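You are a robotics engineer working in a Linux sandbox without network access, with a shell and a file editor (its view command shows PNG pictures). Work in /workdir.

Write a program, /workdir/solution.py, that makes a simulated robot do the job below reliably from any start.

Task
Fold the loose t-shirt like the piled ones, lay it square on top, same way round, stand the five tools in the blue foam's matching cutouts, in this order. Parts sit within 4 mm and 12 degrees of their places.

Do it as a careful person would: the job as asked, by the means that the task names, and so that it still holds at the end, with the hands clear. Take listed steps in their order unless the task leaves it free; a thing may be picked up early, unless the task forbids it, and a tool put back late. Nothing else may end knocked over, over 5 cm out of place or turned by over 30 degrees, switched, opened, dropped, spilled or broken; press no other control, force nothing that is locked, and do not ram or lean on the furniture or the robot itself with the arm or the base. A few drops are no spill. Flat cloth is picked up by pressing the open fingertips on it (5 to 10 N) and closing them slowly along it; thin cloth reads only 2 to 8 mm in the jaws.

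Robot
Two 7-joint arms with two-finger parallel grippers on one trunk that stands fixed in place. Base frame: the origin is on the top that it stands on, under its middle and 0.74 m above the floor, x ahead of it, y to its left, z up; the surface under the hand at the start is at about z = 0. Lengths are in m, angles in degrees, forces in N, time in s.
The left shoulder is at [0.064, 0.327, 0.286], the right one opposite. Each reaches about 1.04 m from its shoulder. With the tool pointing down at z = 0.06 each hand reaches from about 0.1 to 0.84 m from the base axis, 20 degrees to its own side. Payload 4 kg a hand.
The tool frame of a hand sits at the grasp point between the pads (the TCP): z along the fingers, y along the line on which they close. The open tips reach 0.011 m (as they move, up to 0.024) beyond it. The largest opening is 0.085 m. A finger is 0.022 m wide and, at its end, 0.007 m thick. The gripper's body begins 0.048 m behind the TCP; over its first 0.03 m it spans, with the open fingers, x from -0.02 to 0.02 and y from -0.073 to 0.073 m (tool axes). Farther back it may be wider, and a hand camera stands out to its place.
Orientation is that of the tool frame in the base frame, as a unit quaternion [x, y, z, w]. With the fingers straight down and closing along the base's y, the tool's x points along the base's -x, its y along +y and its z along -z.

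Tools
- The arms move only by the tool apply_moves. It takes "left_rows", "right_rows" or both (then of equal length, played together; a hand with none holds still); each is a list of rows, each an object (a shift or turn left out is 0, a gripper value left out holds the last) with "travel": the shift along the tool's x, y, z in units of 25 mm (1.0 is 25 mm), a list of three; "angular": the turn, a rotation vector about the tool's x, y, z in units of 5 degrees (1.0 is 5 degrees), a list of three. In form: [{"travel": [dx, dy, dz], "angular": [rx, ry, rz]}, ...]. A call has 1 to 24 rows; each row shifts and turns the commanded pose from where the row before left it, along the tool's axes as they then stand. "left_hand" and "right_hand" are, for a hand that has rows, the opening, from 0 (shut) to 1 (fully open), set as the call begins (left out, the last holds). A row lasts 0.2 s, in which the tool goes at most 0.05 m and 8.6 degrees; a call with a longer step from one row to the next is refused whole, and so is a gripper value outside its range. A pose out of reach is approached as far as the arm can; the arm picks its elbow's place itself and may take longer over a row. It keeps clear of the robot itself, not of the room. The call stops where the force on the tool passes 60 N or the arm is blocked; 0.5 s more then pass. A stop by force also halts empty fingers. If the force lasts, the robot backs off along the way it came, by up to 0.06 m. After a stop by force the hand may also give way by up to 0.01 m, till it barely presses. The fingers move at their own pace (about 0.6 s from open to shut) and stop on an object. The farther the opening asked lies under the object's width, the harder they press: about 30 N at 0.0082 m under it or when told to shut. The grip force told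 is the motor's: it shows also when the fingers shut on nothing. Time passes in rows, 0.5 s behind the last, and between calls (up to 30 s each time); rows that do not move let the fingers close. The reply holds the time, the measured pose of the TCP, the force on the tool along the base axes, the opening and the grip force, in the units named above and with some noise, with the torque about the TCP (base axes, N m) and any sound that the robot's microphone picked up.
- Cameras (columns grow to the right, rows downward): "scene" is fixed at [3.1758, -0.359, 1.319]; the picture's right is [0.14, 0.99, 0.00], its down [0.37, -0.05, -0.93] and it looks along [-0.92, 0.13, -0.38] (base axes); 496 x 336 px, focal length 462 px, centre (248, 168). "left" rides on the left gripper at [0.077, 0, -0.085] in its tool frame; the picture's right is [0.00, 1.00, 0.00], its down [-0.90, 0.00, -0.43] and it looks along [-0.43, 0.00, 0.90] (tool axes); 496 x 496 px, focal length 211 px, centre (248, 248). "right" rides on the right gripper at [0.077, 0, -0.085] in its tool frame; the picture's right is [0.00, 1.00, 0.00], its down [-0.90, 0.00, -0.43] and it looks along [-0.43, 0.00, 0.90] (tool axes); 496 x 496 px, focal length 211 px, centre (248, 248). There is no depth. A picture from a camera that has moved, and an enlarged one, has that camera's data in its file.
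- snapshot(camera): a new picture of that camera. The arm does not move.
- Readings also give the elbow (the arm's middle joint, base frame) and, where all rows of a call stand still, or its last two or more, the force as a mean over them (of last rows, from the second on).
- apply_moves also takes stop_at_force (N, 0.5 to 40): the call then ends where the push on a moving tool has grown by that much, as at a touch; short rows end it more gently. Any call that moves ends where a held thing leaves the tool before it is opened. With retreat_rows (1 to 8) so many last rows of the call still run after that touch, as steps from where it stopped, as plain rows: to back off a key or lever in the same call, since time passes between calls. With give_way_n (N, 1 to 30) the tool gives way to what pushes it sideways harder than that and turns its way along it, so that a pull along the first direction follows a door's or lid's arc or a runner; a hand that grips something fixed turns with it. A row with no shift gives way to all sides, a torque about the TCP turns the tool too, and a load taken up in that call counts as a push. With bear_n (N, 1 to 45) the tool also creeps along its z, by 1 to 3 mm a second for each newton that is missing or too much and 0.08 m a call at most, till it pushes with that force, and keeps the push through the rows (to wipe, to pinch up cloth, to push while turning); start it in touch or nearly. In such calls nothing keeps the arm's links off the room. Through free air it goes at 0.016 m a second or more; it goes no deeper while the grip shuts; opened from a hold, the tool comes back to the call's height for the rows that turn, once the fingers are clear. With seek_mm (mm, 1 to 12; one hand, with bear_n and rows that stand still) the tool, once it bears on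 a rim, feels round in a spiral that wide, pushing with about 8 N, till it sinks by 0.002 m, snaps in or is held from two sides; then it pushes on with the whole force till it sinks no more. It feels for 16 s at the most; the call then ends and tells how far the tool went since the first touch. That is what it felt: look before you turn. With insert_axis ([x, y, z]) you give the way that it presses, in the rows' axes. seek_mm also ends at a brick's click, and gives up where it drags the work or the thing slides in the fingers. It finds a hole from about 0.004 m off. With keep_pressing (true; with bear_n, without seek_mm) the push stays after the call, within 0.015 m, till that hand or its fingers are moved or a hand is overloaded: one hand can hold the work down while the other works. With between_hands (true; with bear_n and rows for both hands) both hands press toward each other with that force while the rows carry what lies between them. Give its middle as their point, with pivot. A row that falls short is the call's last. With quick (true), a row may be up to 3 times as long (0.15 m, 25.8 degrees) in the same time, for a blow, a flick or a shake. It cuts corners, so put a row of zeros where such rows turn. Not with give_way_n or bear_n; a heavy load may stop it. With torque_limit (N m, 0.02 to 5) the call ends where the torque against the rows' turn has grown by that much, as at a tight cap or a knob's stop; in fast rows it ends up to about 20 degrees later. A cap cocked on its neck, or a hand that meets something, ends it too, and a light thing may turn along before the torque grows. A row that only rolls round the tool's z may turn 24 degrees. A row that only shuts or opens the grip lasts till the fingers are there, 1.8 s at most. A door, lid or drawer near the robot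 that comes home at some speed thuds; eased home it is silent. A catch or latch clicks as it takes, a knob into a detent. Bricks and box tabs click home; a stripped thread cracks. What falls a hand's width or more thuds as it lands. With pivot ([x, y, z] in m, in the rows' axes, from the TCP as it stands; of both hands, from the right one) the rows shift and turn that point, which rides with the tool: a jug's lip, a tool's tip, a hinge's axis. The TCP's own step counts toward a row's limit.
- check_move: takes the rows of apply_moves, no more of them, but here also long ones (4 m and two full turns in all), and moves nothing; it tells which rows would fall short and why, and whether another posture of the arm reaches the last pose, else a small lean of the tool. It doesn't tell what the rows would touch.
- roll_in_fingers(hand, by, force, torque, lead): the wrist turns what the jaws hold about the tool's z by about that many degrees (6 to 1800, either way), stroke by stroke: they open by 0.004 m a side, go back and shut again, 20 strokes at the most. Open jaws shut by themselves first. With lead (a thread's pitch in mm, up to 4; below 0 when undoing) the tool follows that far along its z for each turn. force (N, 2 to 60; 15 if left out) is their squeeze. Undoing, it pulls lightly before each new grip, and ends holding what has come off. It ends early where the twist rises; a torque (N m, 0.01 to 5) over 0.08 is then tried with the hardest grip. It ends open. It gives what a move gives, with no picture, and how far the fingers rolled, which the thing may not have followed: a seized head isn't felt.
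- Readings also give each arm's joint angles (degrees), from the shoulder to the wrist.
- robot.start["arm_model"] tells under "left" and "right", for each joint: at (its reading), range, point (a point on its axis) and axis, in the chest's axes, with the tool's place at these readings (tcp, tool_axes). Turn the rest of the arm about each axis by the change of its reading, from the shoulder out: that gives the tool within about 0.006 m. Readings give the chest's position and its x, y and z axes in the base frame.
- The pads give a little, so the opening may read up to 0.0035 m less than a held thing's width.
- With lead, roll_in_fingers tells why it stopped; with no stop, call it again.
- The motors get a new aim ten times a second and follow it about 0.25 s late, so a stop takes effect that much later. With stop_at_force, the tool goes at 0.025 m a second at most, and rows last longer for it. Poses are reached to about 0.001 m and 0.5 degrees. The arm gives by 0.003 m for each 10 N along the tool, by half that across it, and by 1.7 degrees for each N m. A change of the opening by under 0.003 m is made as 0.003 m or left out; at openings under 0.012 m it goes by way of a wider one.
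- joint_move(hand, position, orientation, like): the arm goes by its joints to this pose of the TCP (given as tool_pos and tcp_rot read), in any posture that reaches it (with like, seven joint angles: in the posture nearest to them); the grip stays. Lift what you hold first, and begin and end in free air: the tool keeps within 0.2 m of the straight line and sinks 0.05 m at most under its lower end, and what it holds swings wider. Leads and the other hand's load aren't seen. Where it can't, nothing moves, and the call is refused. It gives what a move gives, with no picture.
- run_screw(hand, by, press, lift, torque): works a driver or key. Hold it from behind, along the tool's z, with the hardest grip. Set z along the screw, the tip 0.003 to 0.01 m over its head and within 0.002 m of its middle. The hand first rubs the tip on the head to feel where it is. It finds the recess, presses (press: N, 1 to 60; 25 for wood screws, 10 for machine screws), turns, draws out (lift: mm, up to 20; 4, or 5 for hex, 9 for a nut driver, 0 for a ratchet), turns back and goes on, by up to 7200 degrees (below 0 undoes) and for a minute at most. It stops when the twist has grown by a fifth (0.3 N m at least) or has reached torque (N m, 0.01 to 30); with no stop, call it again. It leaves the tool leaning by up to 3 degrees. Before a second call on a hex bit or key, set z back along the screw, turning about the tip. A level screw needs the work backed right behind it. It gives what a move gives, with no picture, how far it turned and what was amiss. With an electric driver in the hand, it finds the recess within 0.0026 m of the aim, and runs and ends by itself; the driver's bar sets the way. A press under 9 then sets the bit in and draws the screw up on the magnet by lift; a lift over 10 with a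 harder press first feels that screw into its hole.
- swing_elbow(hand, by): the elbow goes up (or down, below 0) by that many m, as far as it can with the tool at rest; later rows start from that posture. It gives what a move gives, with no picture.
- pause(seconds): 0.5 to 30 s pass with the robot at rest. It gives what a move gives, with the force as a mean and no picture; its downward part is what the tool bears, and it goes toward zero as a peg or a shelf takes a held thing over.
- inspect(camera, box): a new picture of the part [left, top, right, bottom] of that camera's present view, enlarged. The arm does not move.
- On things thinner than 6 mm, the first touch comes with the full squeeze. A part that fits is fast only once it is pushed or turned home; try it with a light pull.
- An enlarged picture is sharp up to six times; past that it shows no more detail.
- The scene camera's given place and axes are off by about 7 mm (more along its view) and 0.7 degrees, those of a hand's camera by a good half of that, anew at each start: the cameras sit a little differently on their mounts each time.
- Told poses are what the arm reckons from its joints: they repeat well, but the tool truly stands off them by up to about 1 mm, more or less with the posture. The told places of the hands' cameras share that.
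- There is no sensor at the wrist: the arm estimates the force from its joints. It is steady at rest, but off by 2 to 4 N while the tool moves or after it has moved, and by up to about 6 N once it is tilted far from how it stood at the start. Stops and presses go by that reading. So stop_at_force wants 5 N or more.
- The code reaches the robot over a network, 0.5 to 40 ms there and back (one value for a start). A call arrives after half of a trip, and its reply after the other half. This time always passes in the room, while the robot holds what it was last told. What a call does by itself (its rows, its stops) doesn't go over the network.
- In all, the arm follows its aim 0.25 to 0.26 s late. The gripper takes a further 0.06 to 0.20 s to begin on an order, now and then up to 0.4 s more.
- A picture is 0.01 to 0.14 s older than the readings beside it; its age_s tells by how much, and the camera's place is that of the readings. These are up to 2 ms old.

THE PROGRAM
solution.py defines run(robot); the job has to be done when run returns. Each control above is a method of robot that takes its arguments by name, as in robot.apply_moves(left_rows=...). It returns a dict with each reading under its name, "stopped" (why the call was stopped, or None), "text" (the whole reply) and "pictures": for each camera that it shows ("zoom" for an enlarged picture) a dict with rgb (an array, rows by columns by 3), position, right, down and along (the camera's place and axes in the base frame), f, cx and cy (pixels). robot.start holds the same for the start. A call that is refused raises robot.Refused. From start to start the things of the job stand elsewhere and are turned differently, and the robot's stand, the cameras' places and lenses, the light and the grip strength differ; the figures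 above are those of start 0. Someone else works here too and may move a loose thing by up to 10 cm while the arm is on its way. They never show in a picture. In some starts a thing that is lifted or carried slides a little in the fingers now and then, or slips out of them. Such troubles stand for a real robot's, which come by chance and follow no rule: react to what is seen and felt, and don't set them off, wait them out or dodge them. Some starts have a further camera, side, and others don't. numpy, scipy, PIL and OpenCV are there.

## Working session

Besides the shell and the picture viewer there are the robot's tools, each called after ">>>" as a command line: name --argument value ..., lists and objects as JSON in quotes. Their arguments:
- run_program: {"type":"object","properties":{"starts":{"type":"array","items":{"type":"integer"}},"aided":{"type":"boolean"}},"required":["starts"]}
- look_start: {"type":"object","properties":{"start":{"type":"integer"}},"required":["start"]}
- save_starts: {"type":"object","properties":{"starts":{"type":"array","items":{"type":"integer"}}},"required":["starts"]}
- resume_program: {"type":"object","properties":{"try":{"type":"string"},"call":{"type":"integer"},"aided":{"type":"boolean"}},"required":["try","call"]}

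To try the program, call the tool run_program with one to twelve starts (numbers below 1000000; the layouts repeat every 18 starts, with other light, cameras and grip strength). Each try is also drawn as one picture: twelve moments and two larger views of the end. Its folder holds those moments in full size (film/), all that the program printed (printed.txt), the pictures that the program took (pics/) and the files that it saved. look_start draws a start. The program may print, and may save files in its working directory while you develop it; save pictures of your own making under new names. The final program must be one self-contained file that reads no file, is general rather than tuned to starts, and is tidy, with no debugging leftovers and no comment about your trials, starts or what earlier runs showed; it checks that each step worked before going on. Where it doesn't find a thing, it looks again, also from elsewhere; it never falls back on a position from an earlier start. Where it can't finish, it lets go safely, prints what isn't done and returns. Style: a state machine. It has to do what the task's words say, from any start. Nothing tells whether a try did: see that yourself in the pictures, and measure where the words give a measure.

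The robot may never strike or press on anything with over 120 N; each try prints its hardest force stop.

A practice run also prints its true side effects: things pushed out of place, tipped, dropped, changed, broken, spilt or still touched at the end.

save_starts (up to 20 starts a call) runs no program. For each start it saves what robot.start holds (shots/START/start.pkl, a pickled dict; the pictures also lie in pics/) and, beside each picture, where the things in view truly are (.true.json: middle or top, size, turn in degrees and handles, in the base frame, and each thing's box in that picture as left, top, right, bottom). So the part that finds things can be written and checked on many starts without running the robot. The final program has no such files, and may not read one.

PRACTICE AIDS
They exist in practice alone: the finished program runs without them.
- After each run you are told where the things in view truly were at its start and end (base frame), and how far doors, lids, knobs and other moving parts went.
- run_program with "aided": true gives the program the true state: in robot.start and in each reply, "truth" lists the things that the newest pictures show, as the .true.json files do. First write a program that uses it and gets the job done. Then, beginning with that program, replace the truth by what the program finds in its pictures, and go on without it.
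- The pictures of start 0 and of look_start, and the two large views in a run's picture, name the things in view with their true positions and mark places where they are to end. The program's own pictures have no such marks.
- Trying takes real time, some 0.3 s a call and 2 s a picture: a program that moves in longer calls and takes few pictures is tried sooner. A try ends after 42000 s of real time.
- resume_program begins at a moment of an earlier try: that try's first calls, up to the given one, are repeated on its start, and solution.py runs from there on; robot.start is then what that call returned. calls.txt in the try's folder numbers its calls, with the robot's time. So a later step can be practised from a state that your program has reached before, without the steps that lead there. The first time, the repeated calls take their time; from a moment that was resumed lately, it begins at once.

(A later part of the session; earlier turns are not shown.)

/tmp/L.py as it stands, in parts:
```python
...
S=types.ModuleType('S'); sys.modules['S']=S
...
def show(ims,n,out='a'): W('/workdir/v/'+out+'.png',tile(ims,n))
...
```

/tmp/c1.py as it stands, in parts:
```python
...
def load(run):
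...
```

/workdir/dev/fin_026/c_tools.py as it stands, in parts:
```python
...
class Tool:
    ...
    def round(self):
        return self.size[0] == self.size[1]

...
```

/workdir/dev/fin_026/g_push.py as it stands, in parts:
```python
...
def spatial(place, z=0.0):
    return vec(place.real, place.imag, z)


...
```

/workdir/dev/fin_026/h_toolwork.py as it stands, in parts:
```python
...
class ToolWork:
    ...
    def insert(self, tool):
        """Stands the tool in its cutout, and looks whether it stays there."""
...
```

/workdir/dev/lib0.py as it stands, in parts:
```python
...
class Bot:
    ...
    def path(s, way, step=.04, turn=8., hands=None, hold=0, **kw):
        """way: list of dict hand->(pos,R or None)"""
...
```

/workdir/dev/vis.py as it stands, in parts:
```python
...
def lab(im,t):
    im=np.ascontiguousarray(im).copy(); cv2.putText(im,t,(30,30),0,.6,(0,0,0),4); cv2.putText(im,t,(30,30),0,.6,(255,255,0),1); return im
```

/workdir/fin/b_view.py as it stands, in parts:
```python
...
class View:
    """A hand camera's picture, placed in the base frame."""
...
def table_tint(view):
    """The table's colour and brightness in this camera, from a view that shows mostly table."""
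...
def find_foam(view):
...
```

```bash
cd /workdir; cat fin/a_base.py fin/b_view.py; cat /tmp/L.py
```

```text
"""Fold the loose t-shirt onto its pile, then stand the five tools in the foam's cutouts.

The shirt is folded in the air, in three two-handed drapes: by the hem to spread its shoulders,
by the shoulders to halve it, and by one side edge to fold the sides under while it goes down on
the pile. That needs a clear table and the pile within reach of both hands, so tools, foam and
pile are moved first, and foam and pile are put back afterwards. Everything is found with the
hand cameras. Lengths are in m and angles in degrees; the class Job holds the state machine.
"""
from contextlib import suppress
from dataclasses import dataclass, replace

import cv2
import numpy as np
from scipy.ndimage import distance_transform_edt, map_coordinates
from scipy.optimize import least_squares, minimize
from scipy.spatial.transform import Rotation

HANDS = ('left', 'right')
SIDE = {'left': 1, 'right': -1}
X, Y, Z = np.eye(3)
TABLE = (-0.17, 0.60, -0.40, 1.00)      # regions are (x from, x to, y from, y to)


class Setback(Exception):
    """A step did not work as it should."""


# ---------------------------------------------------------------------------------- geometry

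def vec(x, y, z=0.0):
    return np.array([x, y, z], float)


def at_height(point, z):
    return vec(point[0], point[1], z)


def heading(angle):
    return vec(np.cos(np.radians(angle)), np.sin(np.radians(angle)))


def angle_of(v):
    return np.degrees(np.arctan2(v[1], v[0]))


def apart(a, b):
    """Distance on the table."""
    return np.hypot(a[0] - b[0], a[1] - b[1])


def wrap(angle, period=360):
    return (angle + period / 2) % period - period / 2


def turn(rotation_vector):
    return Rotation.from_rotvec(rotation_vector, degrees=True).as_matrix()


def turn_between(a, b):
    """The rotation vector from axes a to axes b, in a's axes."""
    return Rotation.from_matrix(a.T @ b).as_rotvec(degrees=True)


def around(point, half):
    return point[0] - half, point[0] + half, point[1] - half, point[1] + half


def inside(point, region, margin=0.0):
    x, y = point[..., 0], point[..., 1]
    return ((x > region[0] + margin) & (x < region[1] - margin)
            & (y > region[2] + margin) & (y < region[3] - margin))


def block(xs, ys, zs):
    return np.array([[x, y, z] for x in xs for y in ys for z in zs])


def prism(length, width, corner, low, high):
    """Corners of an upright prism with rounded edges; a cylinder if corner is half the width."""
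    rim = np.array([heading(a)[:2] for a in np.arange(7.5, 360, 15)])
    rim = np.sign(rim) * (np.array([length, width]) / 2 - corner) + rim * corner
    return np.array([[x, y, z] for x, y in rim for z in (low, high)])


def fingertip_reach(gap):
    """How far the fingertips reach beyond the TCP at this opening."""
    return np.sqrt(0.05706 ** 2 - (gap / 2 - 0.005) ** 2) - 0.032


# ---------------------------------------------------------------------------------- pictures

# Tests on r = log(red / green) and b = log(blue / green), which are 0 on the table,
# and on the brightness v, which is 1 there.
COLOURS = {
    'cloth': lambda r, b, v: (r - b / 2 > 0.3) & (r + b / 5 > 0) & (r > 0.08) & (b < 0.02),
    'orange': lambda r, b, v: (b < -0.13) & (r > -0.2) & (v > 0.4),
    'glare': lambda r, b, v: (b < -0.17) & (v > 0.95),
    'red': lambda r, b, v: (r > 0.3) & (b > -0.32) & (b < 0.3) & (v > 0.4),
    'purple': lambda r, b, v: (r > 0.04) & (b > 0.27) & (r + b > 0.45),
    'green': lambda r, b, v: (r < -0.3) & (b < 0.22),
    'yellow': lambda r, b, v: (b < -0.36) & (r < np.maximum(-b / 5, -b / 2 - 0.2)) & (r > -0.35) & (v > 0.3),
    'blue': lambda r, b, v: (r < -0.25) & (b > 0.35),
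    'dark': lambda r, b, v: (v < 0.33 + 1.2 * np.clip(b, 0, 0.18)) & (r < 0.5) & (r > -0.3),
    'black': lambda r, b, v: COLOURS['dark'](r, b, v) & ((b > 0.04) | (v < 0.2)),
    'white': lambda r, b, v: (b > 0.09) & (b < 0.5) & (abs(r + 0.1) < 0.18) & (v > 0.45),
    'table': lambda r, b, v: (abs(r) < 0.1) & (abs(b) < 0.1) & (v > 0.4) & (v < 1.15),
}
FULL_SCALE = 245        # a channel that reads more may be overexposed


def colour_mask(tones, *names):
    return np.any([COLOURS[name](*np.moveaxis(tones, -1, 0)) for name in names], axis=0)


def chroma(rgb):
    return np.log((rgb[..., ::2] + 8) / (rgb[..., 1:2] + 8))


def closed(mask, size):
    disc = cv2.getStructuringElement(cv2.MORPH_ELLIPSE, (int(size) | 1,) * 2)
    return cv2.morphologyEx(mask.astype(np.uint8), cv2.MORPH_CLOSE, disc) > 0


def opened(mask, size):
    return ~closed(~mask, size)


def outlines(mask):
    """Outer contours of a mask's patches, the largest first."""
    found = cv2.findContours(mask.astype(np.uint8), cv2.RETR_EXTERNAL, cv2.CHAIN_APPROX_NONE)[0]
    return sorted(found, key=cv2.contourArea, reverse=True)


def paint_hull(canvas, pixels, value):
    hull = cv2.convexHull(np.round(np.clip(pixels, -2e4, 2e4) * 16).astype(np.int32))
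    cv2.fillConvexPoly(canvas, hull, value, cv2.LINE_8, 4)


class View:
    """A hand camera's picture, placed in the base frame."""

    def __init__(self, picture, tcp, axes, gap, mount, tint):
        self.rgb = np.asarray(picture['rgb'], np.float32)
        self.focal = picture['f']
        self.middle = np.array([picture['cx'], picture['cy']]) - 0.5
        told = np.array([picture['right'], picture['down'], picture['along']]).T
        self.told = np.array(picture['position']), Rotation.from_matrix(told).as_matrix()
        self.remount(mount)
        self.clear = self.past_the_hand(tcp, axes, gap)
        self.retint(tint)

    def remount(self, mount):
        """Corrects the told place by a shift and a turn in the camera's own axes."""
        position, axes = self.told
        self.position, self.axes = position + axes @ mount[:3], axes @ turn(mount[3:])

    def retint(self, tint):
        smooth = cv2.GaussianBlur(self.rgb, (0, 0), 0.5 + self.focal / 1000)
        r, b = np.moveaxis(chroma(smooth) - tint[:2], -1, 0)
        red, green, _ = np.moveaxis(smooth, -1, 0)
        r[(red > FULL_SCALE) & (green < max(195, 0.87 * tint[2])) & (b < -0.17) & (r < 0.3)] = 0.3    # glaring orange
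        b[(green > FULL_SCALE) & (b < -0.1) & (b > -0.5)] = -0.5                                      # glaring yellow
        self.tones = np.dstack([r, b, smooth.max(axis=2) / tint[2]]).astype(np.float32)

    def past_the_hand(self, tcp, axes, gap):
        """The pixels that the hand itself doesn't hide."""
        half, tip = gap / 2, fingertip_reach(gap)
        pad = block((-0.013, 0.013), (half - 0.002, half + 0.012), (tip + 0.002, -0.04))
        links = np.vstack([block((0.0, 0.017), (half, half + 0.022), (tip - 0.045,)),
                           block((0.0, 0.02), (0.005, 0.075), (-0.064, -0.085))])
        palm = block((-0.03, 0.02), (-0.05, 0.05), (-0.052, -0.085))
        canvas = np.ones(self.rgb.shape[:2], np.uint8)
        for part in (pad, links, pad * (1, -1, 1), links * (1, -1, 1), palm):
            paint_hull(canvas, self.pixels(tcp + part @ axes.T), 0)
        return canvas > 0

    def pixels(self, points):
        local = (points - self.position) @ self.axes
        return self.middle + self.focal * local[..., :2] / np.maximum(local[..., 2:], 1e-3)

    def points(self, pixels, z):
        """Where the pixels' rays come down to the height z."""
        flat = (np.asarray(pixels, float) - self.middle) / self.focal
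        rays = np.concatenate([flat, np.ones_like(flat[..., :1])], axis=-1) @ self.axes.T
        return self.position + rays * (z - self.position[2]) / np.minimum(rays[..., 2:], -1e-3)


class Plan:
    """A level plane as seen from above, put together from views. Rows run along x, columns along y."""

    def __init__(self, views, region, z, cell=0.001):
        self.origin, self.cell = vec(region[0], region[2], z), cell
        x, y = np.meshgrid(np.arange(*region[:2], cell), np.arange(*region[2:], cell), indexing='ij')
        self.grid = np.dstack([x, y, np.full_like(x, z)])
        self.rgb, self.tones = np.zeros((2,) + self.grid.shape, np.float32)
        nearest = np.full(x.shape, np.inf)
        for view in views:
            pixels = view.pixels(self.grid).astype(np.float32)
            distance = np.linalg.norm(self.grid - view.position, axis=2)
            shown = cv2.remap(view.clear.astype(np.uint8), pixels, None, cv2.INTER_NEAREST) > 0
            better = shown & (distance < nearest)
            nearest[better] = distance[better]
            for mine, its in ((self.rgb, view.rgb), (self.tones, view.tones)):
                mine[better] = cv2.remap(its, pixels, None, cv2.INTER_LINEAR, None, cv2.BORDER_REPLICATE)[better]
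        self.seen = np.isfinite(nearest)

    def mask(self, *colours):
        return colour_mask(self.tones, *colours) & self.seen

    def points(self, contour):
        columns, rows = np.reshape(contour, (-1, 2)).T
        return self.origin + self.cell * np.column_stack([rows, columns, np.zeros(len(rows))])

    def filled(self, contour):
        return cv2.drawContours(np.zeros(self.seen.shape, np.uint8), [contour], -1, 1, -1) > 0


def table_tint(view):
    """The table's colour and brightness in this camera, from a view that shows mostly table."""
    plan = Plan([view], TABLE, 0.0, 0.004)
    rgb = plan.rgb[plan.seen & (plan.rgb.min(axis=2) > 50)]
    rgb = rgb[(abs(chroma(rgb) - (0.15, -0.25)) < 0.25).all(axis=1)]
    light = rgb.max(axis=1)
    faithful = light <= max(FULL_SCALE, np.percentile(light, 10))
    return np.append(np.median(chroma(rgb[faithful]), axis=0), np.median(light))


@dataclass
class Patch:
    """A rectangle on the table; yaw is the heading of its long side."""
    centre: np.ndarray
    yaw: float
    length: float
    width: float
    corner: float = 0.0

    def local(self, points):
        return ((points - self.centre) @ turn(Z * self.yaw))[..., :2]

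    def distance(self, points):
        beyond = abs(self.local(points)) - (self.length / 2, self.width / 2) + self.corner
        return np.maximum(np.linalg.norm(np.maximum(beyond, 0), axis=-1) - self.corner, 0)


def patch_of(points, trim=0.0):
    """The rectangle round an outline; trim leaves out that percentage of it on each side."""
    def spans(yaw):
        return np.percentile((points @ turn(Z * yaw))[:, :2], (trim, 100 - trim), axis=0)

    rough = cv2.minAreaRect(np.float32(points[:, :2] * 1000))[2]
    yaw = min(rough + np.arange(-8, 8.1, 0.25), key=lambda a: np.prod(np.ptp(spans(a), axis=0)))
    size = np.ptp(spans(yaw), axis=0)
    centre = turn(Z * yaw) @ vec(*spans(yaw).mean(axis=0))
    return Patch(centre, wrap(yaw + 90 * (size[1] > size[0]), 180), size.max(), size.min())


# -------------------------------------------------------------------------------------- foam

FOAM_SIZE, FOAM_TOP, FOAM_FLOOR = (0.19, 0.144), 0.022, 0.008


@dataclass
class Foam:
    outline: Patch
    cutouts: dict       # a Patch for each tool

    @property
    def whole(self):
        return np.allclose((self.outline.length, self.outline.width), FOAM_SIZE, atol=0.007)

    def has_moved(self, view):
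        """Whether a later view, in which a held tool may hide some of it, shows it elsewhere."""
        plan = Plan([view], around(self.outline.centre, 0.24), FOAM_TOP)
        rays = plan.grid - view.position
        on_table = view.position + rays * view.position[2] / -rays[..., 2:]
        way_down = [self.outline.distance(plan.grid + share * (on_table - plan.grid)) for share in (0, 0.5, 1)]
        astray = plan.mask('blue') & (np.min(way_down, axis=0) > 0.003) & inside(on_table, TABLE)
        return opened(astray, 3).sum() * plan.cell ** 2 > 0.0002


def find_foam(view):
    rough = Plan([view], TABLE, FOAM_TOP, 0.003)
    patches = outlines(closed(rough.mask('blue'), 3))
    if not patches or cv2.contourArea(patches[0]) * rough.cell ** 2 < 0.006:
        return None
    patch = patch_of(rough.points(patches[0]))
    plan = Plan([view], around(patch.centre, 0.14), FOAM_TOP, 0.0004)
    blue = plan.mask('blue') & (patch.distance(plan.grid) < 0.01)
    blueness, light = plan.rgb[..., 2] - plan.rgb[..., 0], plan.rgb[..., 1]
    sure = opened(blue & (light > 0.6 * np.median(light[blue])), 13).astype(np.float32)
    top = blue
    for value in (blueness, light):     # the walls are blue too, but darker than the top near them
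        usual = cv2.blur(value * sure, (41, 41)) / (cv2.blur(sure, (41, 41)) + 1e-6)
        top = top & (value > 0.72 * usual)
    whole = plan.filled(cv2.convexHull(np.vstack(outlines(opened(top, 7)))))
    foam = Foam(patch_of(plan.points(outlines(whole)[0]), 6), {})
    for contour in outlines(opened(whole & ~top, 9)):
        hole = patch_of(plan.points(contour), 4)
        for tool in TOOLS:
            play = np.array([hole.length, hole.width]) - tool.size[:2]
            if (play > -0.001).all() and (play < 0.008).all():
                if tool.round:
                    hole.centre = at_height(plan.grid[plan.filled(contour)].mean(axis=0), 0)
                foam.cutouts[tool.name] = hole
    return foam


def fit_mount(views, foams):
    """The camera's error on its mount that makes all views agree about the cutouts, and what is left."""
    if min(len(foam.cutouts) for foam in foams) < 3:
        raise Setback('too few cutouts seen')
    pixels = {tool.name: [(view, view.pixels(at_height(foam.cutouts[tool.name].centre, FOAM_TOP)))
                          for view, foam in zip(views, foams) if tool.name in foam.cutouts] for tool in TOOLS}
    usual = np.array([0.004] * 3 + [0.4] * 3)

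    def misfit(mount):
        for view in views:
            view.remount(mount)
        places = [np.array([view.points(pixel, FOAM_TOP) for view, pixel in seen]) for seen in pixels.values() if seen]
        return np.append(np.vstack([place - place.mean(axis=0) for place in places]), 0.0003 * mount / usual)

    fit = least_squares(misfit, np.zeros(6), x_scale=usual)
    return fit.x, abs(misfit(fit.x)[:-6]).max()


import sys,json,cv2,numpy as np,glob,importlib.util,types
sys.path.insert(0,'/workdir/dev')
from vis import W,tile,lab
S=types.ModuleType('S'); sys.modules['S']=S
exec(compile(''.join(open(f).read() for f in sorted(glob.glob('/workdir/fin/?_*.py'))),'fin','exec'),S.__dict__)
np.set_printoptions(precision=4,suppress=True,linewidth=200)
def J(p): return json.load(open(p+'.json'))
def V(p,mount=None,tint=None):
    j=J(p); cam={k:np.array(v) for k,v in j['cam'].items()}; cam['rgb']=cv2.imread(p+'.png')[...,::-1]
    v=S.View(cam,np.array(j['pos']),np.array(j['rot']),j['gap'],np.array(j['mount'] if mount is None else mount),np.array(j['tint'] if tint is None else tint)); v.truth=j['truth']; v.name=p.split('runs/')[-1].replace('_start','_'); v.state=j['state']
    return v
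def P(run,n): return glob.glob(f'/workdir/runs/{run.replace("_","_start")}/v{n:03d}?.png')[0][:-4]
def show(ims,n,out='a'): W('/workdir/v/'+out+'.png',tile(ims,n))
def u8(a): return np.clip(a,0,255).astype(np.uint8).copy()
```

View /workdir/runs/028_start5009/film.png

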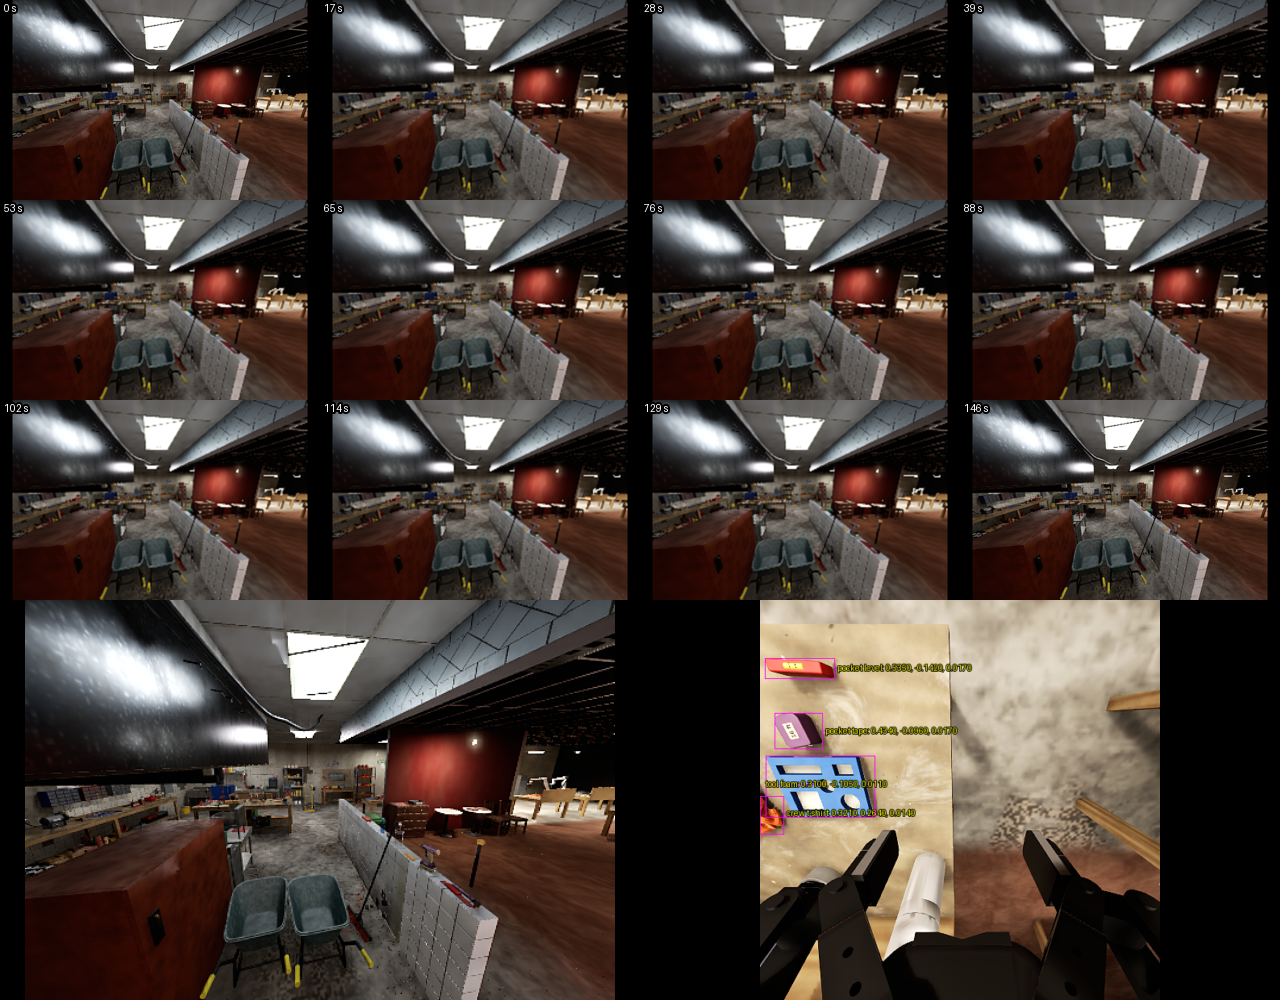

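```bash
cd /workdir; ls -la --time-style=full-iso runs/028_start*/film.png runs/028_start5009/pics/004_left.png; cat runs/028_start5009/pics/015_left.json; echo; cat runs/028_start5009/pics/016_zoom.json; echo; cat fin/e_motion.py
```

```text
-rw-r--r-- 1 agent agent 1761697 1970-01-01 00:00:00.000000000 +0000 runs/028_start5004/film.png
-rw-r--r-- 1 agent agent 1809006 1970-01-01 00:00:00.000000000 +0000 runs/028_start5005/film.png
-rw-r--r-- 1 agent agent 1014775 1970-01-01 00:00:00.000000000 +0000 runs/028_start5006/film.png
-rw-r--r-- 1 agent agent 1122553 1970-01-01 00:00:00.000000000 +0000 runs/028_start5007/film.png
-rw-r--r-- 1 agent agent 1784159 1970-01-01 00:00:00.000000000 +0000 runs/028_start5008/film.png
-rw-r--r-- 1 agent agent 1090984 1970-01-01 00:00:00.000000000 +0000 runs/028_start5009/film.png
-rw-r--r-- 1 agent agent  351635 1970-01-01 00:00:00.000000000 +0000 runs/028_start5009/pics/004_left.png
-rw-r--r-- 1 agent agent 1788364 1970-01-01 00:00:00.000000000 +0000 runs/028_start5010/film.png
-rw-r--r-- 1 agent agent 1410568 1970-01-01 00:00:00.000000000 +0000 runs/028_start5011/film.png
-rw-r--r-- 1 agent agent 1784217 1970-01-01 00:00:00.000000000 +0000 runs/028_start5012/film.png
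-rw-r--r-- 1 agent agent 1766689 1970-01-01 00:00:00.000000000 +0000 runs/028_start5013/film.png
-rw-r--r-- 1 agent agent  950390 1970-01-01 00:00:00.000000000 +0000 runs/028_start5014/film.png
-rw-r--r-- 1 agent agent 1151450 1970-01-01 00:00:00.000000000 +0000 runs/028_start5015/film.png
{"position": [0.3294, -0.1275, 0.3089], "right": [-0.8607, -0.5091, 0.0019], "down": [-0.4599, 0.7789, 0.4265], "along": [-0.2186, 0.3662, -0.9045], "f": 210.6, "cx": 248.0, "cy": 248.0, "age_s": 0.05}
{"position": [0.3293, -0.1275, 0.3089], "right": [-0.8607, -0.5091, 0.0022], "down": [-0.4598, 0.7789, 0.4265], "along": [-0.2188, 0.366, -0.9045], "f": 535.7, "cx": 249.3, "cy": 447.7, "age_s": 0.043}
# ------------------------------------------------------------------------------------ motion

SHOULDER = {hand: vec(0.06, 0.33 * SIDE[hand], 0.286) for hand in HANDS}
MAST = vec(-0.03, 0)
UPPER_ARM, FOREARM, WRIST_TO_TIP, TCP_TO_TIP = 0.4208, 0.3143, 0.3335, 0.024
WIDE_OPEN, LONG_STEP, SAFE_HEIGHT = 0.085, 0.048, 0.15
OTHER = dict(zip(HANDS, reversed(HANDS)))


@dataclass
class Pose:
    """Where a hand's shut fingertips are, which way its camera faces and where its fingers lean to.

    The lean is a level vector in degrees. Without a facing the hand keeps its own, and without
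    a lean it leans no more than its reach calls for. step is the length of the rows that lead here.
    """
    tip: np.ndarray
    facing: float = None
    lean: np.ndarray = None
    step: float = LONG_STEP


ASIDE = {'left': Pose(vec(0.42, 0.56, 0.28), 20), 'right': Pose(vec(0.38, -0.42, 0.28), 0)}


def hand_axes(facing, lean):
    return turn(np.cross(lean, Z)) @ turn(Z * facing) @ np.diag([1, -1, -1])


def azimuth(hand, point):
    return angle_of(point - SHOULDER[hand])


def handy(hand, point, facing, period=180):
    """The facing, give or take whole periods, that is nearest to the arm's own heading."""
    return azimuth(hand, point) + wrap(facing - azimuth(hand, point), period)


def nearer_hand(point):
    return 'left' if point[1] > 0.15 else 'right'


def arm_angles(hand, tip, lean):
    """Shoulder, elbow and wrist angle for tips and leans, and how far these overstep their range."""
    tilt = np.radians(np.linalg.norm(lean, axis=-1, keepdims=True))
    fingers = np.radians(lean) * np.sinc(tilt / np.pi) - Z * np.cos(tilt)
    x, y, up = np.moveaxis(tip - WRIST_TO_TIP * fingers - SHOULDER[hand], -1, 0)
    out, span = np.hypot(x, y), np.sqrt(x * x + y * y + up * up)
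    outward = np.degrees(np.arcsin((fingers[..., 0] * x + fingers[..., 1] * y) / out))

    def corner(a, b, opposite):
        return np.degrees(np.arccos(np.clip((a * a + b * b - opposite * opposite) / (2 * a * b), -1, 1)))

    elbow = 180 - corner(UPPER_ARM, FOREARM, span)
    forearm = np.degrees(np.arctan2(out, up)) + corner(span, FOREARM, UPPER_ARM)
    wrist = 180 - outward - forearm
    strain = sum(np.maximum(excess, 0) for excess in (500 * (span - 0.705), elbow - 138, abs(wrist) - 106))
    return forearm - elbow, elbow, wrist, strain


def least_lean(hand, tip):
    """The least lean with which the arm reaches the tip."""
    tilts = np.arange(-40, 70.1, 0.25)
    leans = np.outer(tilts, heading(azimuth(hand, tip)))
    return leans[np.argmin(20 * arm_angles(hand, tip, leans)[3] + abs(tilts))]


def blend(hand, start, goal, share):
    """The pose that lies a share of the way from start to goal."""
    tip = start.tip + share * (goal.tip - start.tip)
    facing = start.facing if goal.facing is None else start.facing + share * (goal.facing - start.facing)
    if goal.lean is None:
        return Pose(tip, facing, least_lean(hand, tip) + (1 - share) * (start.lean - least_lean(hand, start.tip)))
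    return Pose(tip, facing, start.lean + share * (goal.lean - start.lean))


def frame(pose):
    """The TCP and the tool's axes for a pose."""
    axes = hand_axes(pose.facing, pose.lean)
    return pose.tip - TCP_TO_TIP * axes[:, 2], axes


def row_ends(hand_poses, leg):
    """The poses of the hands after each row of a leg, spaced by the rows' limits."""
    goals = {hand: leg.get(hand, pose) for hand, pose in hand_poses.items()}
    shares, effort = np.linspace(0, 1, 21), np.full(20, 1e-9)
    for hand, goal in goals.items():
        frames = [frame(blend(hand, hand_poses[hand], goal, share)) for share in shares]
        for k, (a, b) in enumerate(zip(frames, frames[1:])):
            shift, turned = np.linalg.norm(b[0] - a[0]), np.linalg.norm(turn_between(a[1], b[1]))
            effort[k] = max(effort[k], shift / goal.step, turned / 7.5)
    total = np.append(0, np.cumsum(effort))
    marks = np.linspace(0, total[-1], int(total[-1] * 0.999) + 2)[1:]
    return [{hand: blend(hand, hand_poses[hand], goal, share) for hand, goal in goals.items()}
            for share in np.interp(marks, total, shares)]


class Rig:
    """The robot's hands and their cameras."""

    def __init__(self, robot):
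        self.robot, self.now = robot, dict(robot.start)
        self.mount = {hand: np.zeros(6) for hand in HANDS}
        self.tint = {}

    def call(self, control, **arguments):
        try:
            reply = getattr(self.robot, control)(**arguments)
        except self.robot.Refused as refusal:
            raise Setback(f'{control} was refused: {refusal}') from refusal
        self.now.update(reply)
        return reply

    def frame(self, hand):
        return np.array(self.now[f'{hand}_tool_pos']), Rotation.from_quat(self.now[f'{hand}_tcp_rot']).as_matrix()

    def pose(self, hand):
        tcp, axes = self.frame(hand)
        fingers = axes[:, 2]
        lean = np.degrees(np.arccos(np.clip(-fingers[2], -1, 1))) * heading(angle_of(fingers))
        facing = angle_of(turn(np.cross(Z, lean)) @ axes[:, 0])
        tip = tcp + TCP_TO_TIP * fingers
        return Pose(tip, handy(hand, tip, facing, 360), lean)

    def tip(self, hand):
        return self.pose(hand).tip

    def gap(self, hand):
        return self.now[f'{hand}_finger_gap']

    def squeeze(self, hand):
        return self.now[f'{hand}_gripper_force']

    def rows(self, hand, poses):
        frames = [self.frame(hand)] + [frame(pose) for pose in poses]
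        return [{'travel': ((b[0] - a[0]) @ a[1] / 0.025).tolist(), 'angular': (turn_between(a[1], b[1]) / 5).tolist()}
                for a, b in zip(frames, frames[1:])]

    def move(self, *legs, fingers=None, settle=0, touch=None):
        """Goes along the legs, each a dict of poses by hand. With touch (N), tells whether one ended the move."""
        way = [{hand: self.pose(hand) for leg in legs for hand in leg}]
        for leg in legs:
            way += row_ends(way[-1], leg)
        way = way[1:] + way[-1:] * settle
        for first in range(0, len(way), 24):
            part = way[first:first + 24]
            arguments = {'stop_at_force': touch} if touch else {}
            for hand in part[0]:
                arguments[f'{hand}_rows'] = self.rows(hand, [poses[hand] for poses in part])
                if fingers is not None and not first:
                    arguments[f'{hand}_hand'] = min(1.0, fingers / WIDE_OPEN)
            stopped = self.call('apply_moves', **arguments)['stopped']
            if stopped and touch and 'as was asked' in stopped:
                return True
            if stopped or any(np.linalg.norm(self.tip(hand) - pose.tip) > 0.03 for hand, pose in part[-1].items()):
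                raise Setback(stopped or 'a hand fell short of its way')
        return False

    def stay(self, hands, fingers=None, rows=1, **options):
        """Rows that stand still, while the fingers work or the hands press."""
        for hand in hands:
            options[f'{hand}_rows'] = [{'travel': [0, 0, 0]}] * rows
            if fingers is not None:
                options[f'{hand}_hand'] = min(1.0, fingers / WIDE_OPEN)
        self.call('apply_moves', **options)

    def rise(self, hands, z=SAFE_HEIGHT):
        low = {hand: Pose(at_height(self.tip(hand), z)) for hand in hands if self.tip(hand)[2] < z - 0.015}
        if low:
            self.move(low)

    def travel(self, hand, goal):
        """Takes an empty hand to a pose in free air, and opens it; a long way goes by the joints."""
        if apart(self.tip(hand), goal.tip) > 0.03:
            self.rise([hand])
        start = self.pose(hand)
        goal = blend(hand, start, goal, 1.0)
        twisted = abs(self.now[f'{hand}_joint angles'][2]) > 30
        if twisted or apart(start.tip, goal.tip) > 0.45 or abs(goal.facing - start.facing) > 120:
            self.rise([hand])
            tcp, axes = frame(replace(goal, tip=at_height(goal.tip, max(goal.tip[2], SAFE_HEIGHT))))
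            bearing = azimuth(hand, goal.tip)
            shoulder, elbow, wrist, _ = arm_angles(hand, goal.tip, goal.lean)
            like = [-SIDE[hand] * bearing, shoulder, 0, elbow, 0, wrist, SIDE[hand] * wrap(bearing - goal.facing)]
            self.call('joint_move', hand=hand, position=tcp.tolist(), like=[float(angle) for angle in like],
                      orientation=Rotation.from_matrix(axes).as_quat().tolist())
        self.move({hand: goal}, fingers=WIDE_OPEN)

    def withdraw(self, hand):
        if np.linalg.norm(self.tip(hand) - ASIDE[hand].tip) > 0.03:
            self.travel(hand, ASIDE[hand])

    def view(self, hand, place=None, half=None):
        """A new view from the hand; with half, an enlarged one of that much round the place."""
        def placed(picture):
            return View(picture, *self.frame(hand), self.gap(hand), self.mount[hand], self.tint.get(hand, Z))

        view = placed(self.call('snapshot', camera=hand)['pictures'][hand])
        if hand not in self.tint:
            self.tint[hand] = table_tint(view)
            view.retint(self.tint[hand])
        if half is None:
            return view
        size = np.array(view.clear.shape[::-1])
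        reach = min(1.1 * half * view.focal / (view.position[2] - place[2]), size.min() / 2)
        middle = np.clip(view.pixels(place), reach, size - reach)
        box = [int(edge) for edge in (*(middle - reach), *(middle + reach))]
        return placed(self.call('inspect', camera=hand, box=box)['pictures']['zoom'])
```

```bash
cd /workdir; cat > /tmp/q1.py <<'E'
import sys; sys.path.insert(0,'/tmp')
from L import *
ims=[]
for run in ('5009','5011'):
    fs=sorted(glob.glob(f'/workdir/runs/028_start{run}/pics/*.png'))
    for f in [f for f in fs if 'zoom' in f][:4]+[f for f in fs if '004_left' in f or '012_left' in f]:
        ims.append(lab(cv2.resize(cv2.imread(f)[...,::-1],(420,420)),run+' '+f.split('/')[-1]))
show(ims,4)
E
python3 /tmp/q1.py
```

```text
(no output)
```

View /workdir/v/a.png

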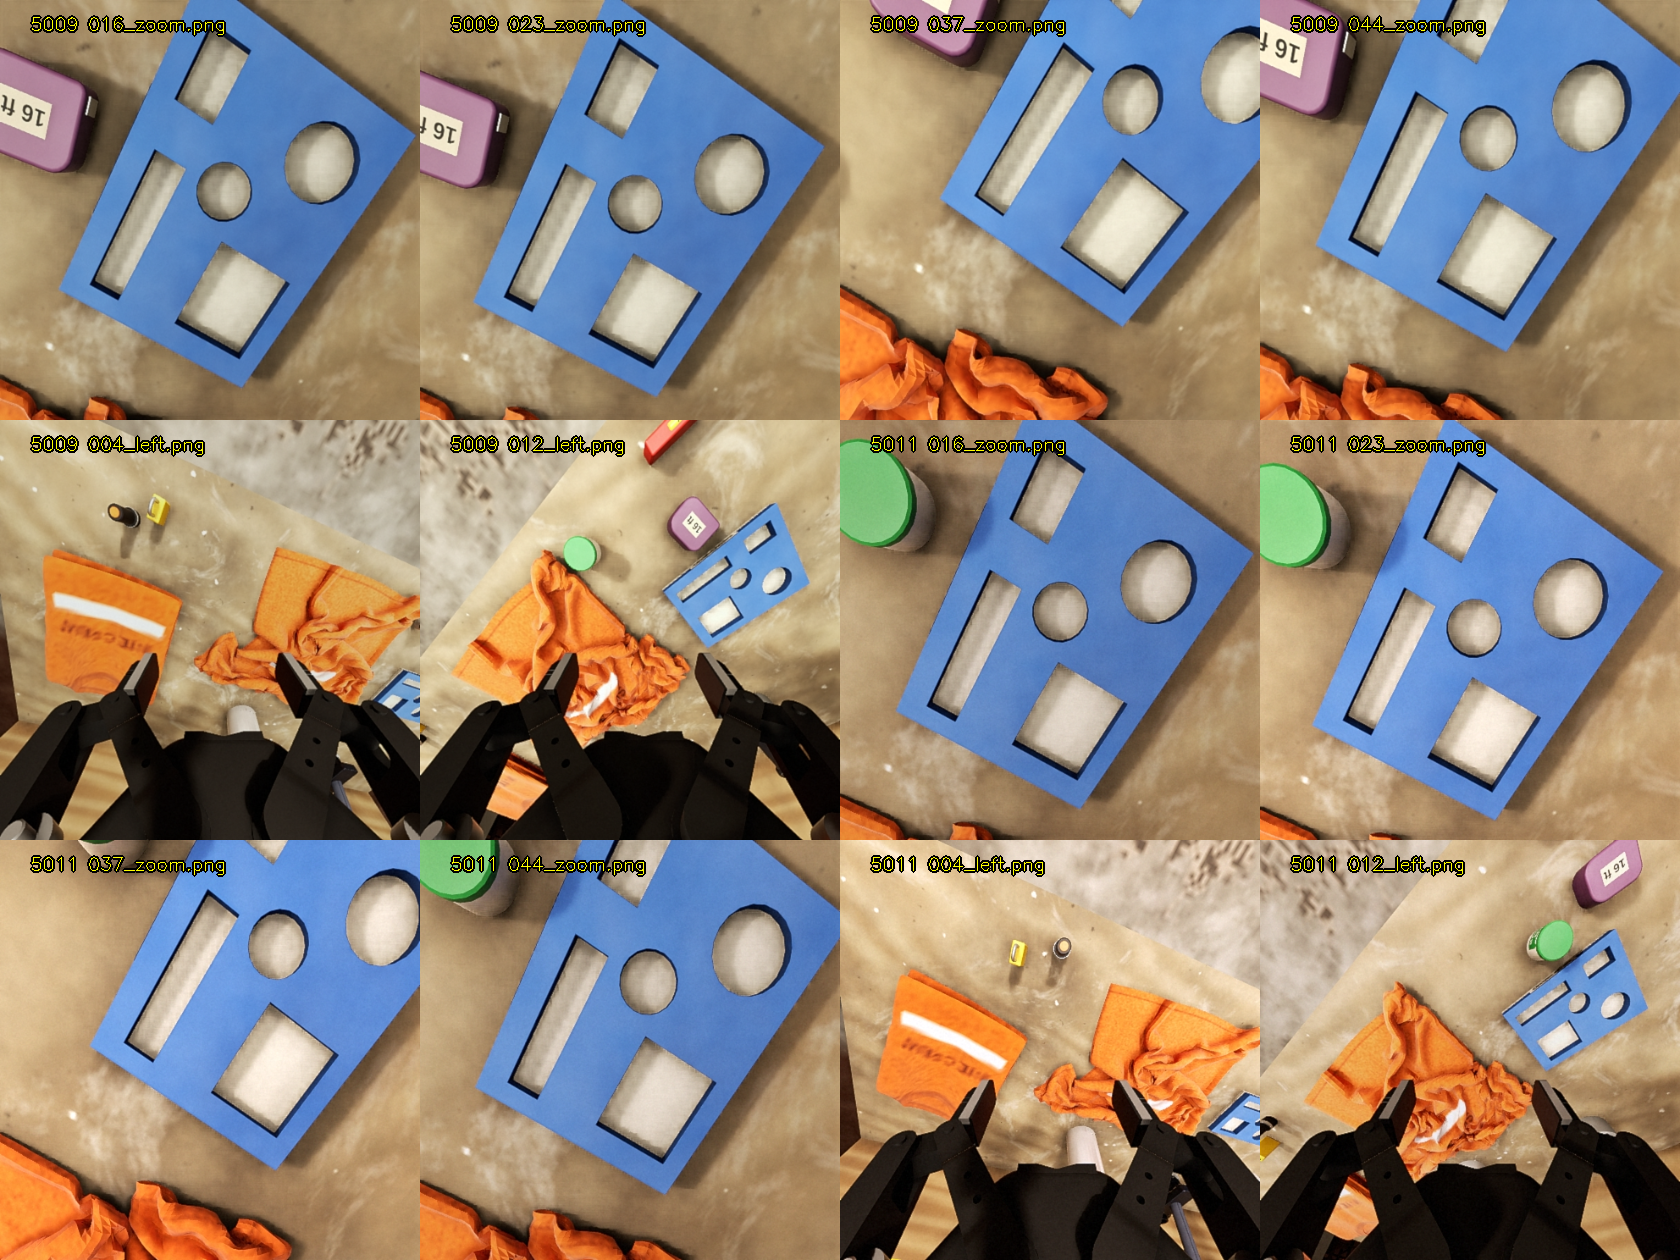

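```bash
cd /workdir; cat > /tmp/C.py <<'E'
import sys; sys.path.insert(0,'/tmp')
from L import *
from scipy.spatial.transform import Rotation as R
CAM=np.array([[0,1,0],[-0.90,0,-0.43],[-0.43,0,0.90]],float).T
CAM=R.from_matrix(CAM/np.linalg.norm(CAM,axis=0)).as_matrix()
def pics(run): return [f[:-4] for f in sorted(glob.glob(f'/workdir/runs/{run.replace("_","_start")}/pics/*.png'))]
def CV(p,tint=None,mount=None,gap=0.085):
    j=json.load(open(p+'.json')); cam={k:np.array(v) for k,v in j.items()}; cam['rgb']=cv2.imread(p+'.png')[...,::-1]
    told=np.array([cam['right'],cam['down'],cam['along']]).T
    axes=R.from_matrix(told@CAM.T).as_matrix(); tcp=cam['position']-axes@np.array([0.077,0,-0.085])
    v=S.View(cam,tcp,axes,gap,np.zeros(6) if mount is None else mount,S.Z if tint is None else tint); v.name=p.split('/')[-1]; v.tcp=tcp
    return v
def tints(run):
    ps=pics(run); out={}
    for h in ('left','right'):
        p=[p for p in ps if p.endswith(h) and not p.split('/')[-1].startswith('000')][0]
        out[h]=S.table_tint(CV(p))
    return out
E
cat > /tmp/q2.py <<'E'
import sys; sys.path.insert(0,'/tmp')
from C import *
for run in sys.argv[1:]:
    t=tints(run); print(run,t)
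    for p in pics(run)[4:26]:
        n=p.split('/')[-1]
        if 'right' in n: continue
        v=CV(p,t['left']); f=S.find_foam(v)
        print(' ',n,v.position.round(3),round(float(v.focal)),f and (f.outline.centre[:2].round(4),round(f.outline.yaw,1),round(f.outline.length,4),round(f.outline.width,4),f.whole,len(f.cutouts)))
E
python3 /tmp/q2.py 028_5009 028_5011 028_5004
```

```text
028_5009 {'left': array([  0.1203,  -0.2756, 181.4058], dtype=float32), 'right': array([  0.1086,  -0.2317, 219.6992], dtype=float32)}
  004_left [0.493 0.586 0.388] 211 (array([ 0.3149, -0.071 ]), np.float64(75.9), np.float64(0.2019), np.float64(0.1137), False, 1)
  012_left [ 0.47  -0.018  0.307] 211 (array([ 0.3144, -0.1046]), np.float64(-89.8), np.float64(0.1804), np.float64(0.1374), False, 4)
  014_left [ 0.33  -0.127  0.309] 211 (array([ 0.3072, -0.1079]), np.float64(-89.8), np.float64(0.1808), np.float64(0.1372), False, 4)
  015_left [ 0.329 -0.128  0.309] 211 (array([ 0.3068, -0.108 ]), np.float64(-90.0), np.float64(0.1804), np.float64(0.1372), False, 4)
  016_zoom [ 0.329 -0.128  0.309] 536 (array([ 0.307 , -0.1078]), np.float64(-90.0), np.float64(0.1816), np.float64(0.1376), False, 4)
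  018_left [ 0.466 -0.263  0.307] 211 (array([ 0.3134, -0.114 ]), np.float64(-90.0), np.float64(0.1804), np.float64(0.1376), False, 4)
  021_left [ 0.327 -0.137  0.308] 211 (array([ 0.3072, -0.1084]), np.float64(-90.0), np.float64(0.1804), np.float64(0.1372), False, 4)
  022_left [ 0.327 -0.137  0.308] 211 (array([ 0.3071, -0.1083]), np.float64(-89.8), np.float64(0.1808), np.float64(0.1372), False, 4)
  023_zoom [ 0.327 -0.137  0.308] 536 (array([ 0.307 , -0.1078]), np.float64(-90.0), np.float64(0.1816), np.float64(0.1376), False, 4)
  027_left [0.483 0.572 0.308] 211 None
  029_left [0.479 0.82  0.307] 211 None
  033_left [0.477 0.276 0.308] 211 (array([ 0.3174, -0.0445]), np.float64(0.5), np.float64(0.1371), np.float64(0.0834), False, 2)
  035_left [ 0.336 -0.066  0.306] 211 (array([ 0.3076, -0.1056]), np.float64(-90.0), np.float64(0.1808), np.float64(0.1372), False, 4)
  036_left [ 0.337 -0.066  0.306] 211 (array([ 0.3076, -0.1057]), np.float64(-89.8), np.float64(0.1808), np.float64(0.1372), False, 4)
  037_zoom [ 0.337 -0.066  0.306] 530 (array([ 0.3077, -0.0944]), np.float64(-90.0), np.float64(0.1592), np.float64(0.1376), False, 3)
  040_left [ 0.211 -0.026  0.309] 211 (array([ 0.302 , -0.0793]), np.float64(0.0), np.float64(0.1372), np.float64(0.1332), False, 1)
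  042_left [ 0.316 -0.102  0.307] 211 (array([ 0.3066, -0.1066]), np.float64(-90.0), np.float64(0.1804), np.float64(0.1368), False, 4)
  043_left [ 0.316 -0.102  0.307] 211 (array([ 0.3066, -0.1066]), np.float64(-90.0), np.float64(0.1804), np.float64(0.1368), False, 4)
  044_zoom [ 0.316 -0.102  0.307] 533 (array([ 0.3066, -0.1064]), np.float64(-90.0), np.float64(0.1816), np.float64(0.1376), False, 3)
  048_left [0.17  0.655 0.308] 211 None
  050_left [0.167 0.884 0.31 ] 211 None
028_5011 {'left': array([  0.1631,  -0.2786, 203.5312], dtype=float32), 'right': array([  0.1006,  -0.2356, 206.9878], dtype=float32)}
  004_left [0.492 0.584 0.387] 211 (array([ 0.3119, -0.0728]), np.float64(-90.0), np.float64(0.1792), np.float64(0.1392), False, 1)
  012_left [ 0.471 -0.018  0.308] 211 (array([ 0.3104, -0.1022]), np.float64(-90.0), np.float64(0.1816), np.float64(0.1384), False, 4)
  014_left [ 0.322 -0.126  0.307] 211 (array([ 0.3046, -0.1043]), np.float64(-90.0), np.float64(0.1812), np.float64(0.1372), False, 4)
  015_left [ 0.322 -0.125  0.307] 211 (array([ 0.3046, -0.1044]), np.float64(-90.0), np.float64(0.1812), np.float64(0.1372), False, 4)
  016_zoom [ 0.323 -0.125  0.307] 533 (array([ 0.3047, -0.1044]), np.float64(-90.0), np.float64(0.182), np.float64(0.1376), False, 4)
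  018_left [ 0.466 -0.262  0.308] 211 (array([ 0.3116, -0.1119]), np.float64(89.7), np.float64(0.1801), np.float64(0.1374), False, 4)
  021_left [ 0.324 -0.135  0.307] 211 (array([ 0.3046, -0.1044]), np.float64(-90.0), np.float64(0.1812), np.float64(0.1372), False, 5)
  022_left [ 0.325 -0.135  0.307] 211 (array([ 0.3047, -0.1046]), np.float64(-90.0), np.float64(0.1812), np.float64(0.1368), False, 5)
  023_zoom [ 0.325 -0.135  0.307] 533 (array([ 0.3045, -0.1043]), np.float64(-90.0), np.float64(0.182), np.float64(0.138), False, 4)
  027_left [0.484 0.571 0.307] 211 None
  029_left [0.476 0.819 0.307] 211 None
  033_left [0.477 0.275 0.308] 211 (array([ 0.3107, -0.0471]), np.float64(0.0), np.float64(0.1376), np.float64(0.0844), False, 2)
  035_left [ 0.324 -0.071  0.306] 211 (array([ 0.3044, -0.103 ]), np.float64(-90.0), np.float64(0.1816), np.float64(0.1376), False, 5)
  036_left [ 0.324 -0.07   0.306] 211 (array([ 0.3044, -0.1026]), np.float64(-90.0), np.float64(0.1816), np.float64(0.1376), False, 5)
  037_zoom [ 0.324 -0.07   0.306] 530 (array([ 0.3042, -0.0932]), np.float64(-90.0), np.float64(0.1648), np.float64(0.138), False, 3)
  039_left [ 0.21  -0.025  0.308] 211 (array([ 0.3001, -0.0774]), np.float64(0.0), np.float64(0.1372), np.float64(0.1356), False, 1)
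  042_left [ 0.315 -0.1    0.307] 211 (array([ 0.3042, -0.1036]), np.float64(-90.0), np.float64(0.1812), np.float64(0.1372), False, 4)
  043_left [ 0.315 -0.1    0.307] 211 (array([ 0.3042, -0.1036]), np.float64(-90.0), np.float64(0.1812), np.float64(0.1372), False, 4)
  044_zoom [ 0.315 -0.1    0.307] 530 (array([ 0.3042, -0.1034]), np.float64(-90.0), np.float64(0.1824), np.float64(0.138), False, 3)
  048_left [0.168 0.654 0.308] 211 None
  050_left [0.167 0.884 0.308] 211 None
028_5004 {'left': array([  0.2945,  -0.3437, 170.3086], dtype=float32), 'right': array([  0.204 ,  -0.3073, 176.    ], dtype=float32)}
  012_left [ 0.472 -0.015  0.31 ] 211 (array([ 0.3106, -0.1078]), np.float64(-89.6), np.float64(0.191), np.float64(0.1455), True, 5)
  014_left [ 0.323 -0.13   0.308] 211 (array([ 0.311 , -0.1061]), np.float64(-89.7), np.float64(0.191), np.float64(0.1447), True, 5)
  015_left [ 0.323 -0.13   0.308] 211 (array([ 0.3109, -0.106 ]), np.float64(-89.8), np.float64(0.191), np.float64(0.1446), True, 5)
  016_zoom [ 0.323 -0.13   0.308] 533 (array([ 0.3111, -0.1059]), np.float64(-89.7), np.float64(0.1919), np.float64(0.1455), True, 5)
  019_left [ 0.289 -0.119  0.259] 211 (array([ 0.308 , -0.1048]), np.float64(-89.8), np.float64(0.1918), np.float64(0.1453), True, 5)
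  020_zoom [ 0.289 -0.119  0.259] 364 (array([ 0.3081, -0.1048]), np.float64(-89.8), np.float64(0.1925), np.float64(0.1458), True, 5)
  022_left [ 0.35  -0.171  0.329] 211 (array([ 0.3101, -0.1055]), np.float64(-89.7), np.float64(0.1911), np.float64(0.1446), True, 5)
  023_zoom [ 0.35  -0.171  0.329] 464 (array([ 0.3103, -0.1052]), np.float64(-89.8), np.float64(0.1918), np.float64(0.1451), True, 5)
  026_left [ 0.335 -0.092  0.259] 211 (array([ 0.3122, -0.103 ]), np.float64(-89.8), np.float64(0.1916), np.float64(0.1452), True, 5)
  027_zoom [ 0.335 -0.092  0.259] 365 (array([ 0.3122, -0.1031]), np.float64(-89.8), np.float64(0.1922), np.float64(0.1458), True, 5)
  029_left [ 0.315 -0.111  0.239] 211 (array([ 0.3114, -0.1065]), np.float64(-89.7), np.float64(0.1921), np.float64(0.1456), True, 5)
  030_zoom [ 0.315 -0.111  0.239] 337 (array([ 0.3114, -0.1064]), np.float64(-89.8), np.float64(0.1925), np.float64(0.1458), True, 5)
  039_zoom [ 0.332 -0.088  0.307] 530 (array([ 0.3079, -0.106 ]), np.float64(-90.0), np.float64(0.1872), np.float64(0.142), True, 5)
  043_zoom [ 0.327 -0.126  0.258] 364 (array([ 0.3098, -0.1024]), np.float64(-90.0), np.float64(0.1868), np.float64(0.1412), True, 5)
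  046_zoom [ 0.366 -0.056  0.328] 460 (array([ 0.3079, -0.1058]), np.float64(-90.0), np.float64(0.1876), np.float64(0.142), True, 5)
  050_zoom [ 0.29  -0.086  0.258] 363 (array([ 0.3113, -0.1071]), np.float64(-90.0), np.float64(0.1864), np.float64(0.1412), True, 5)
```

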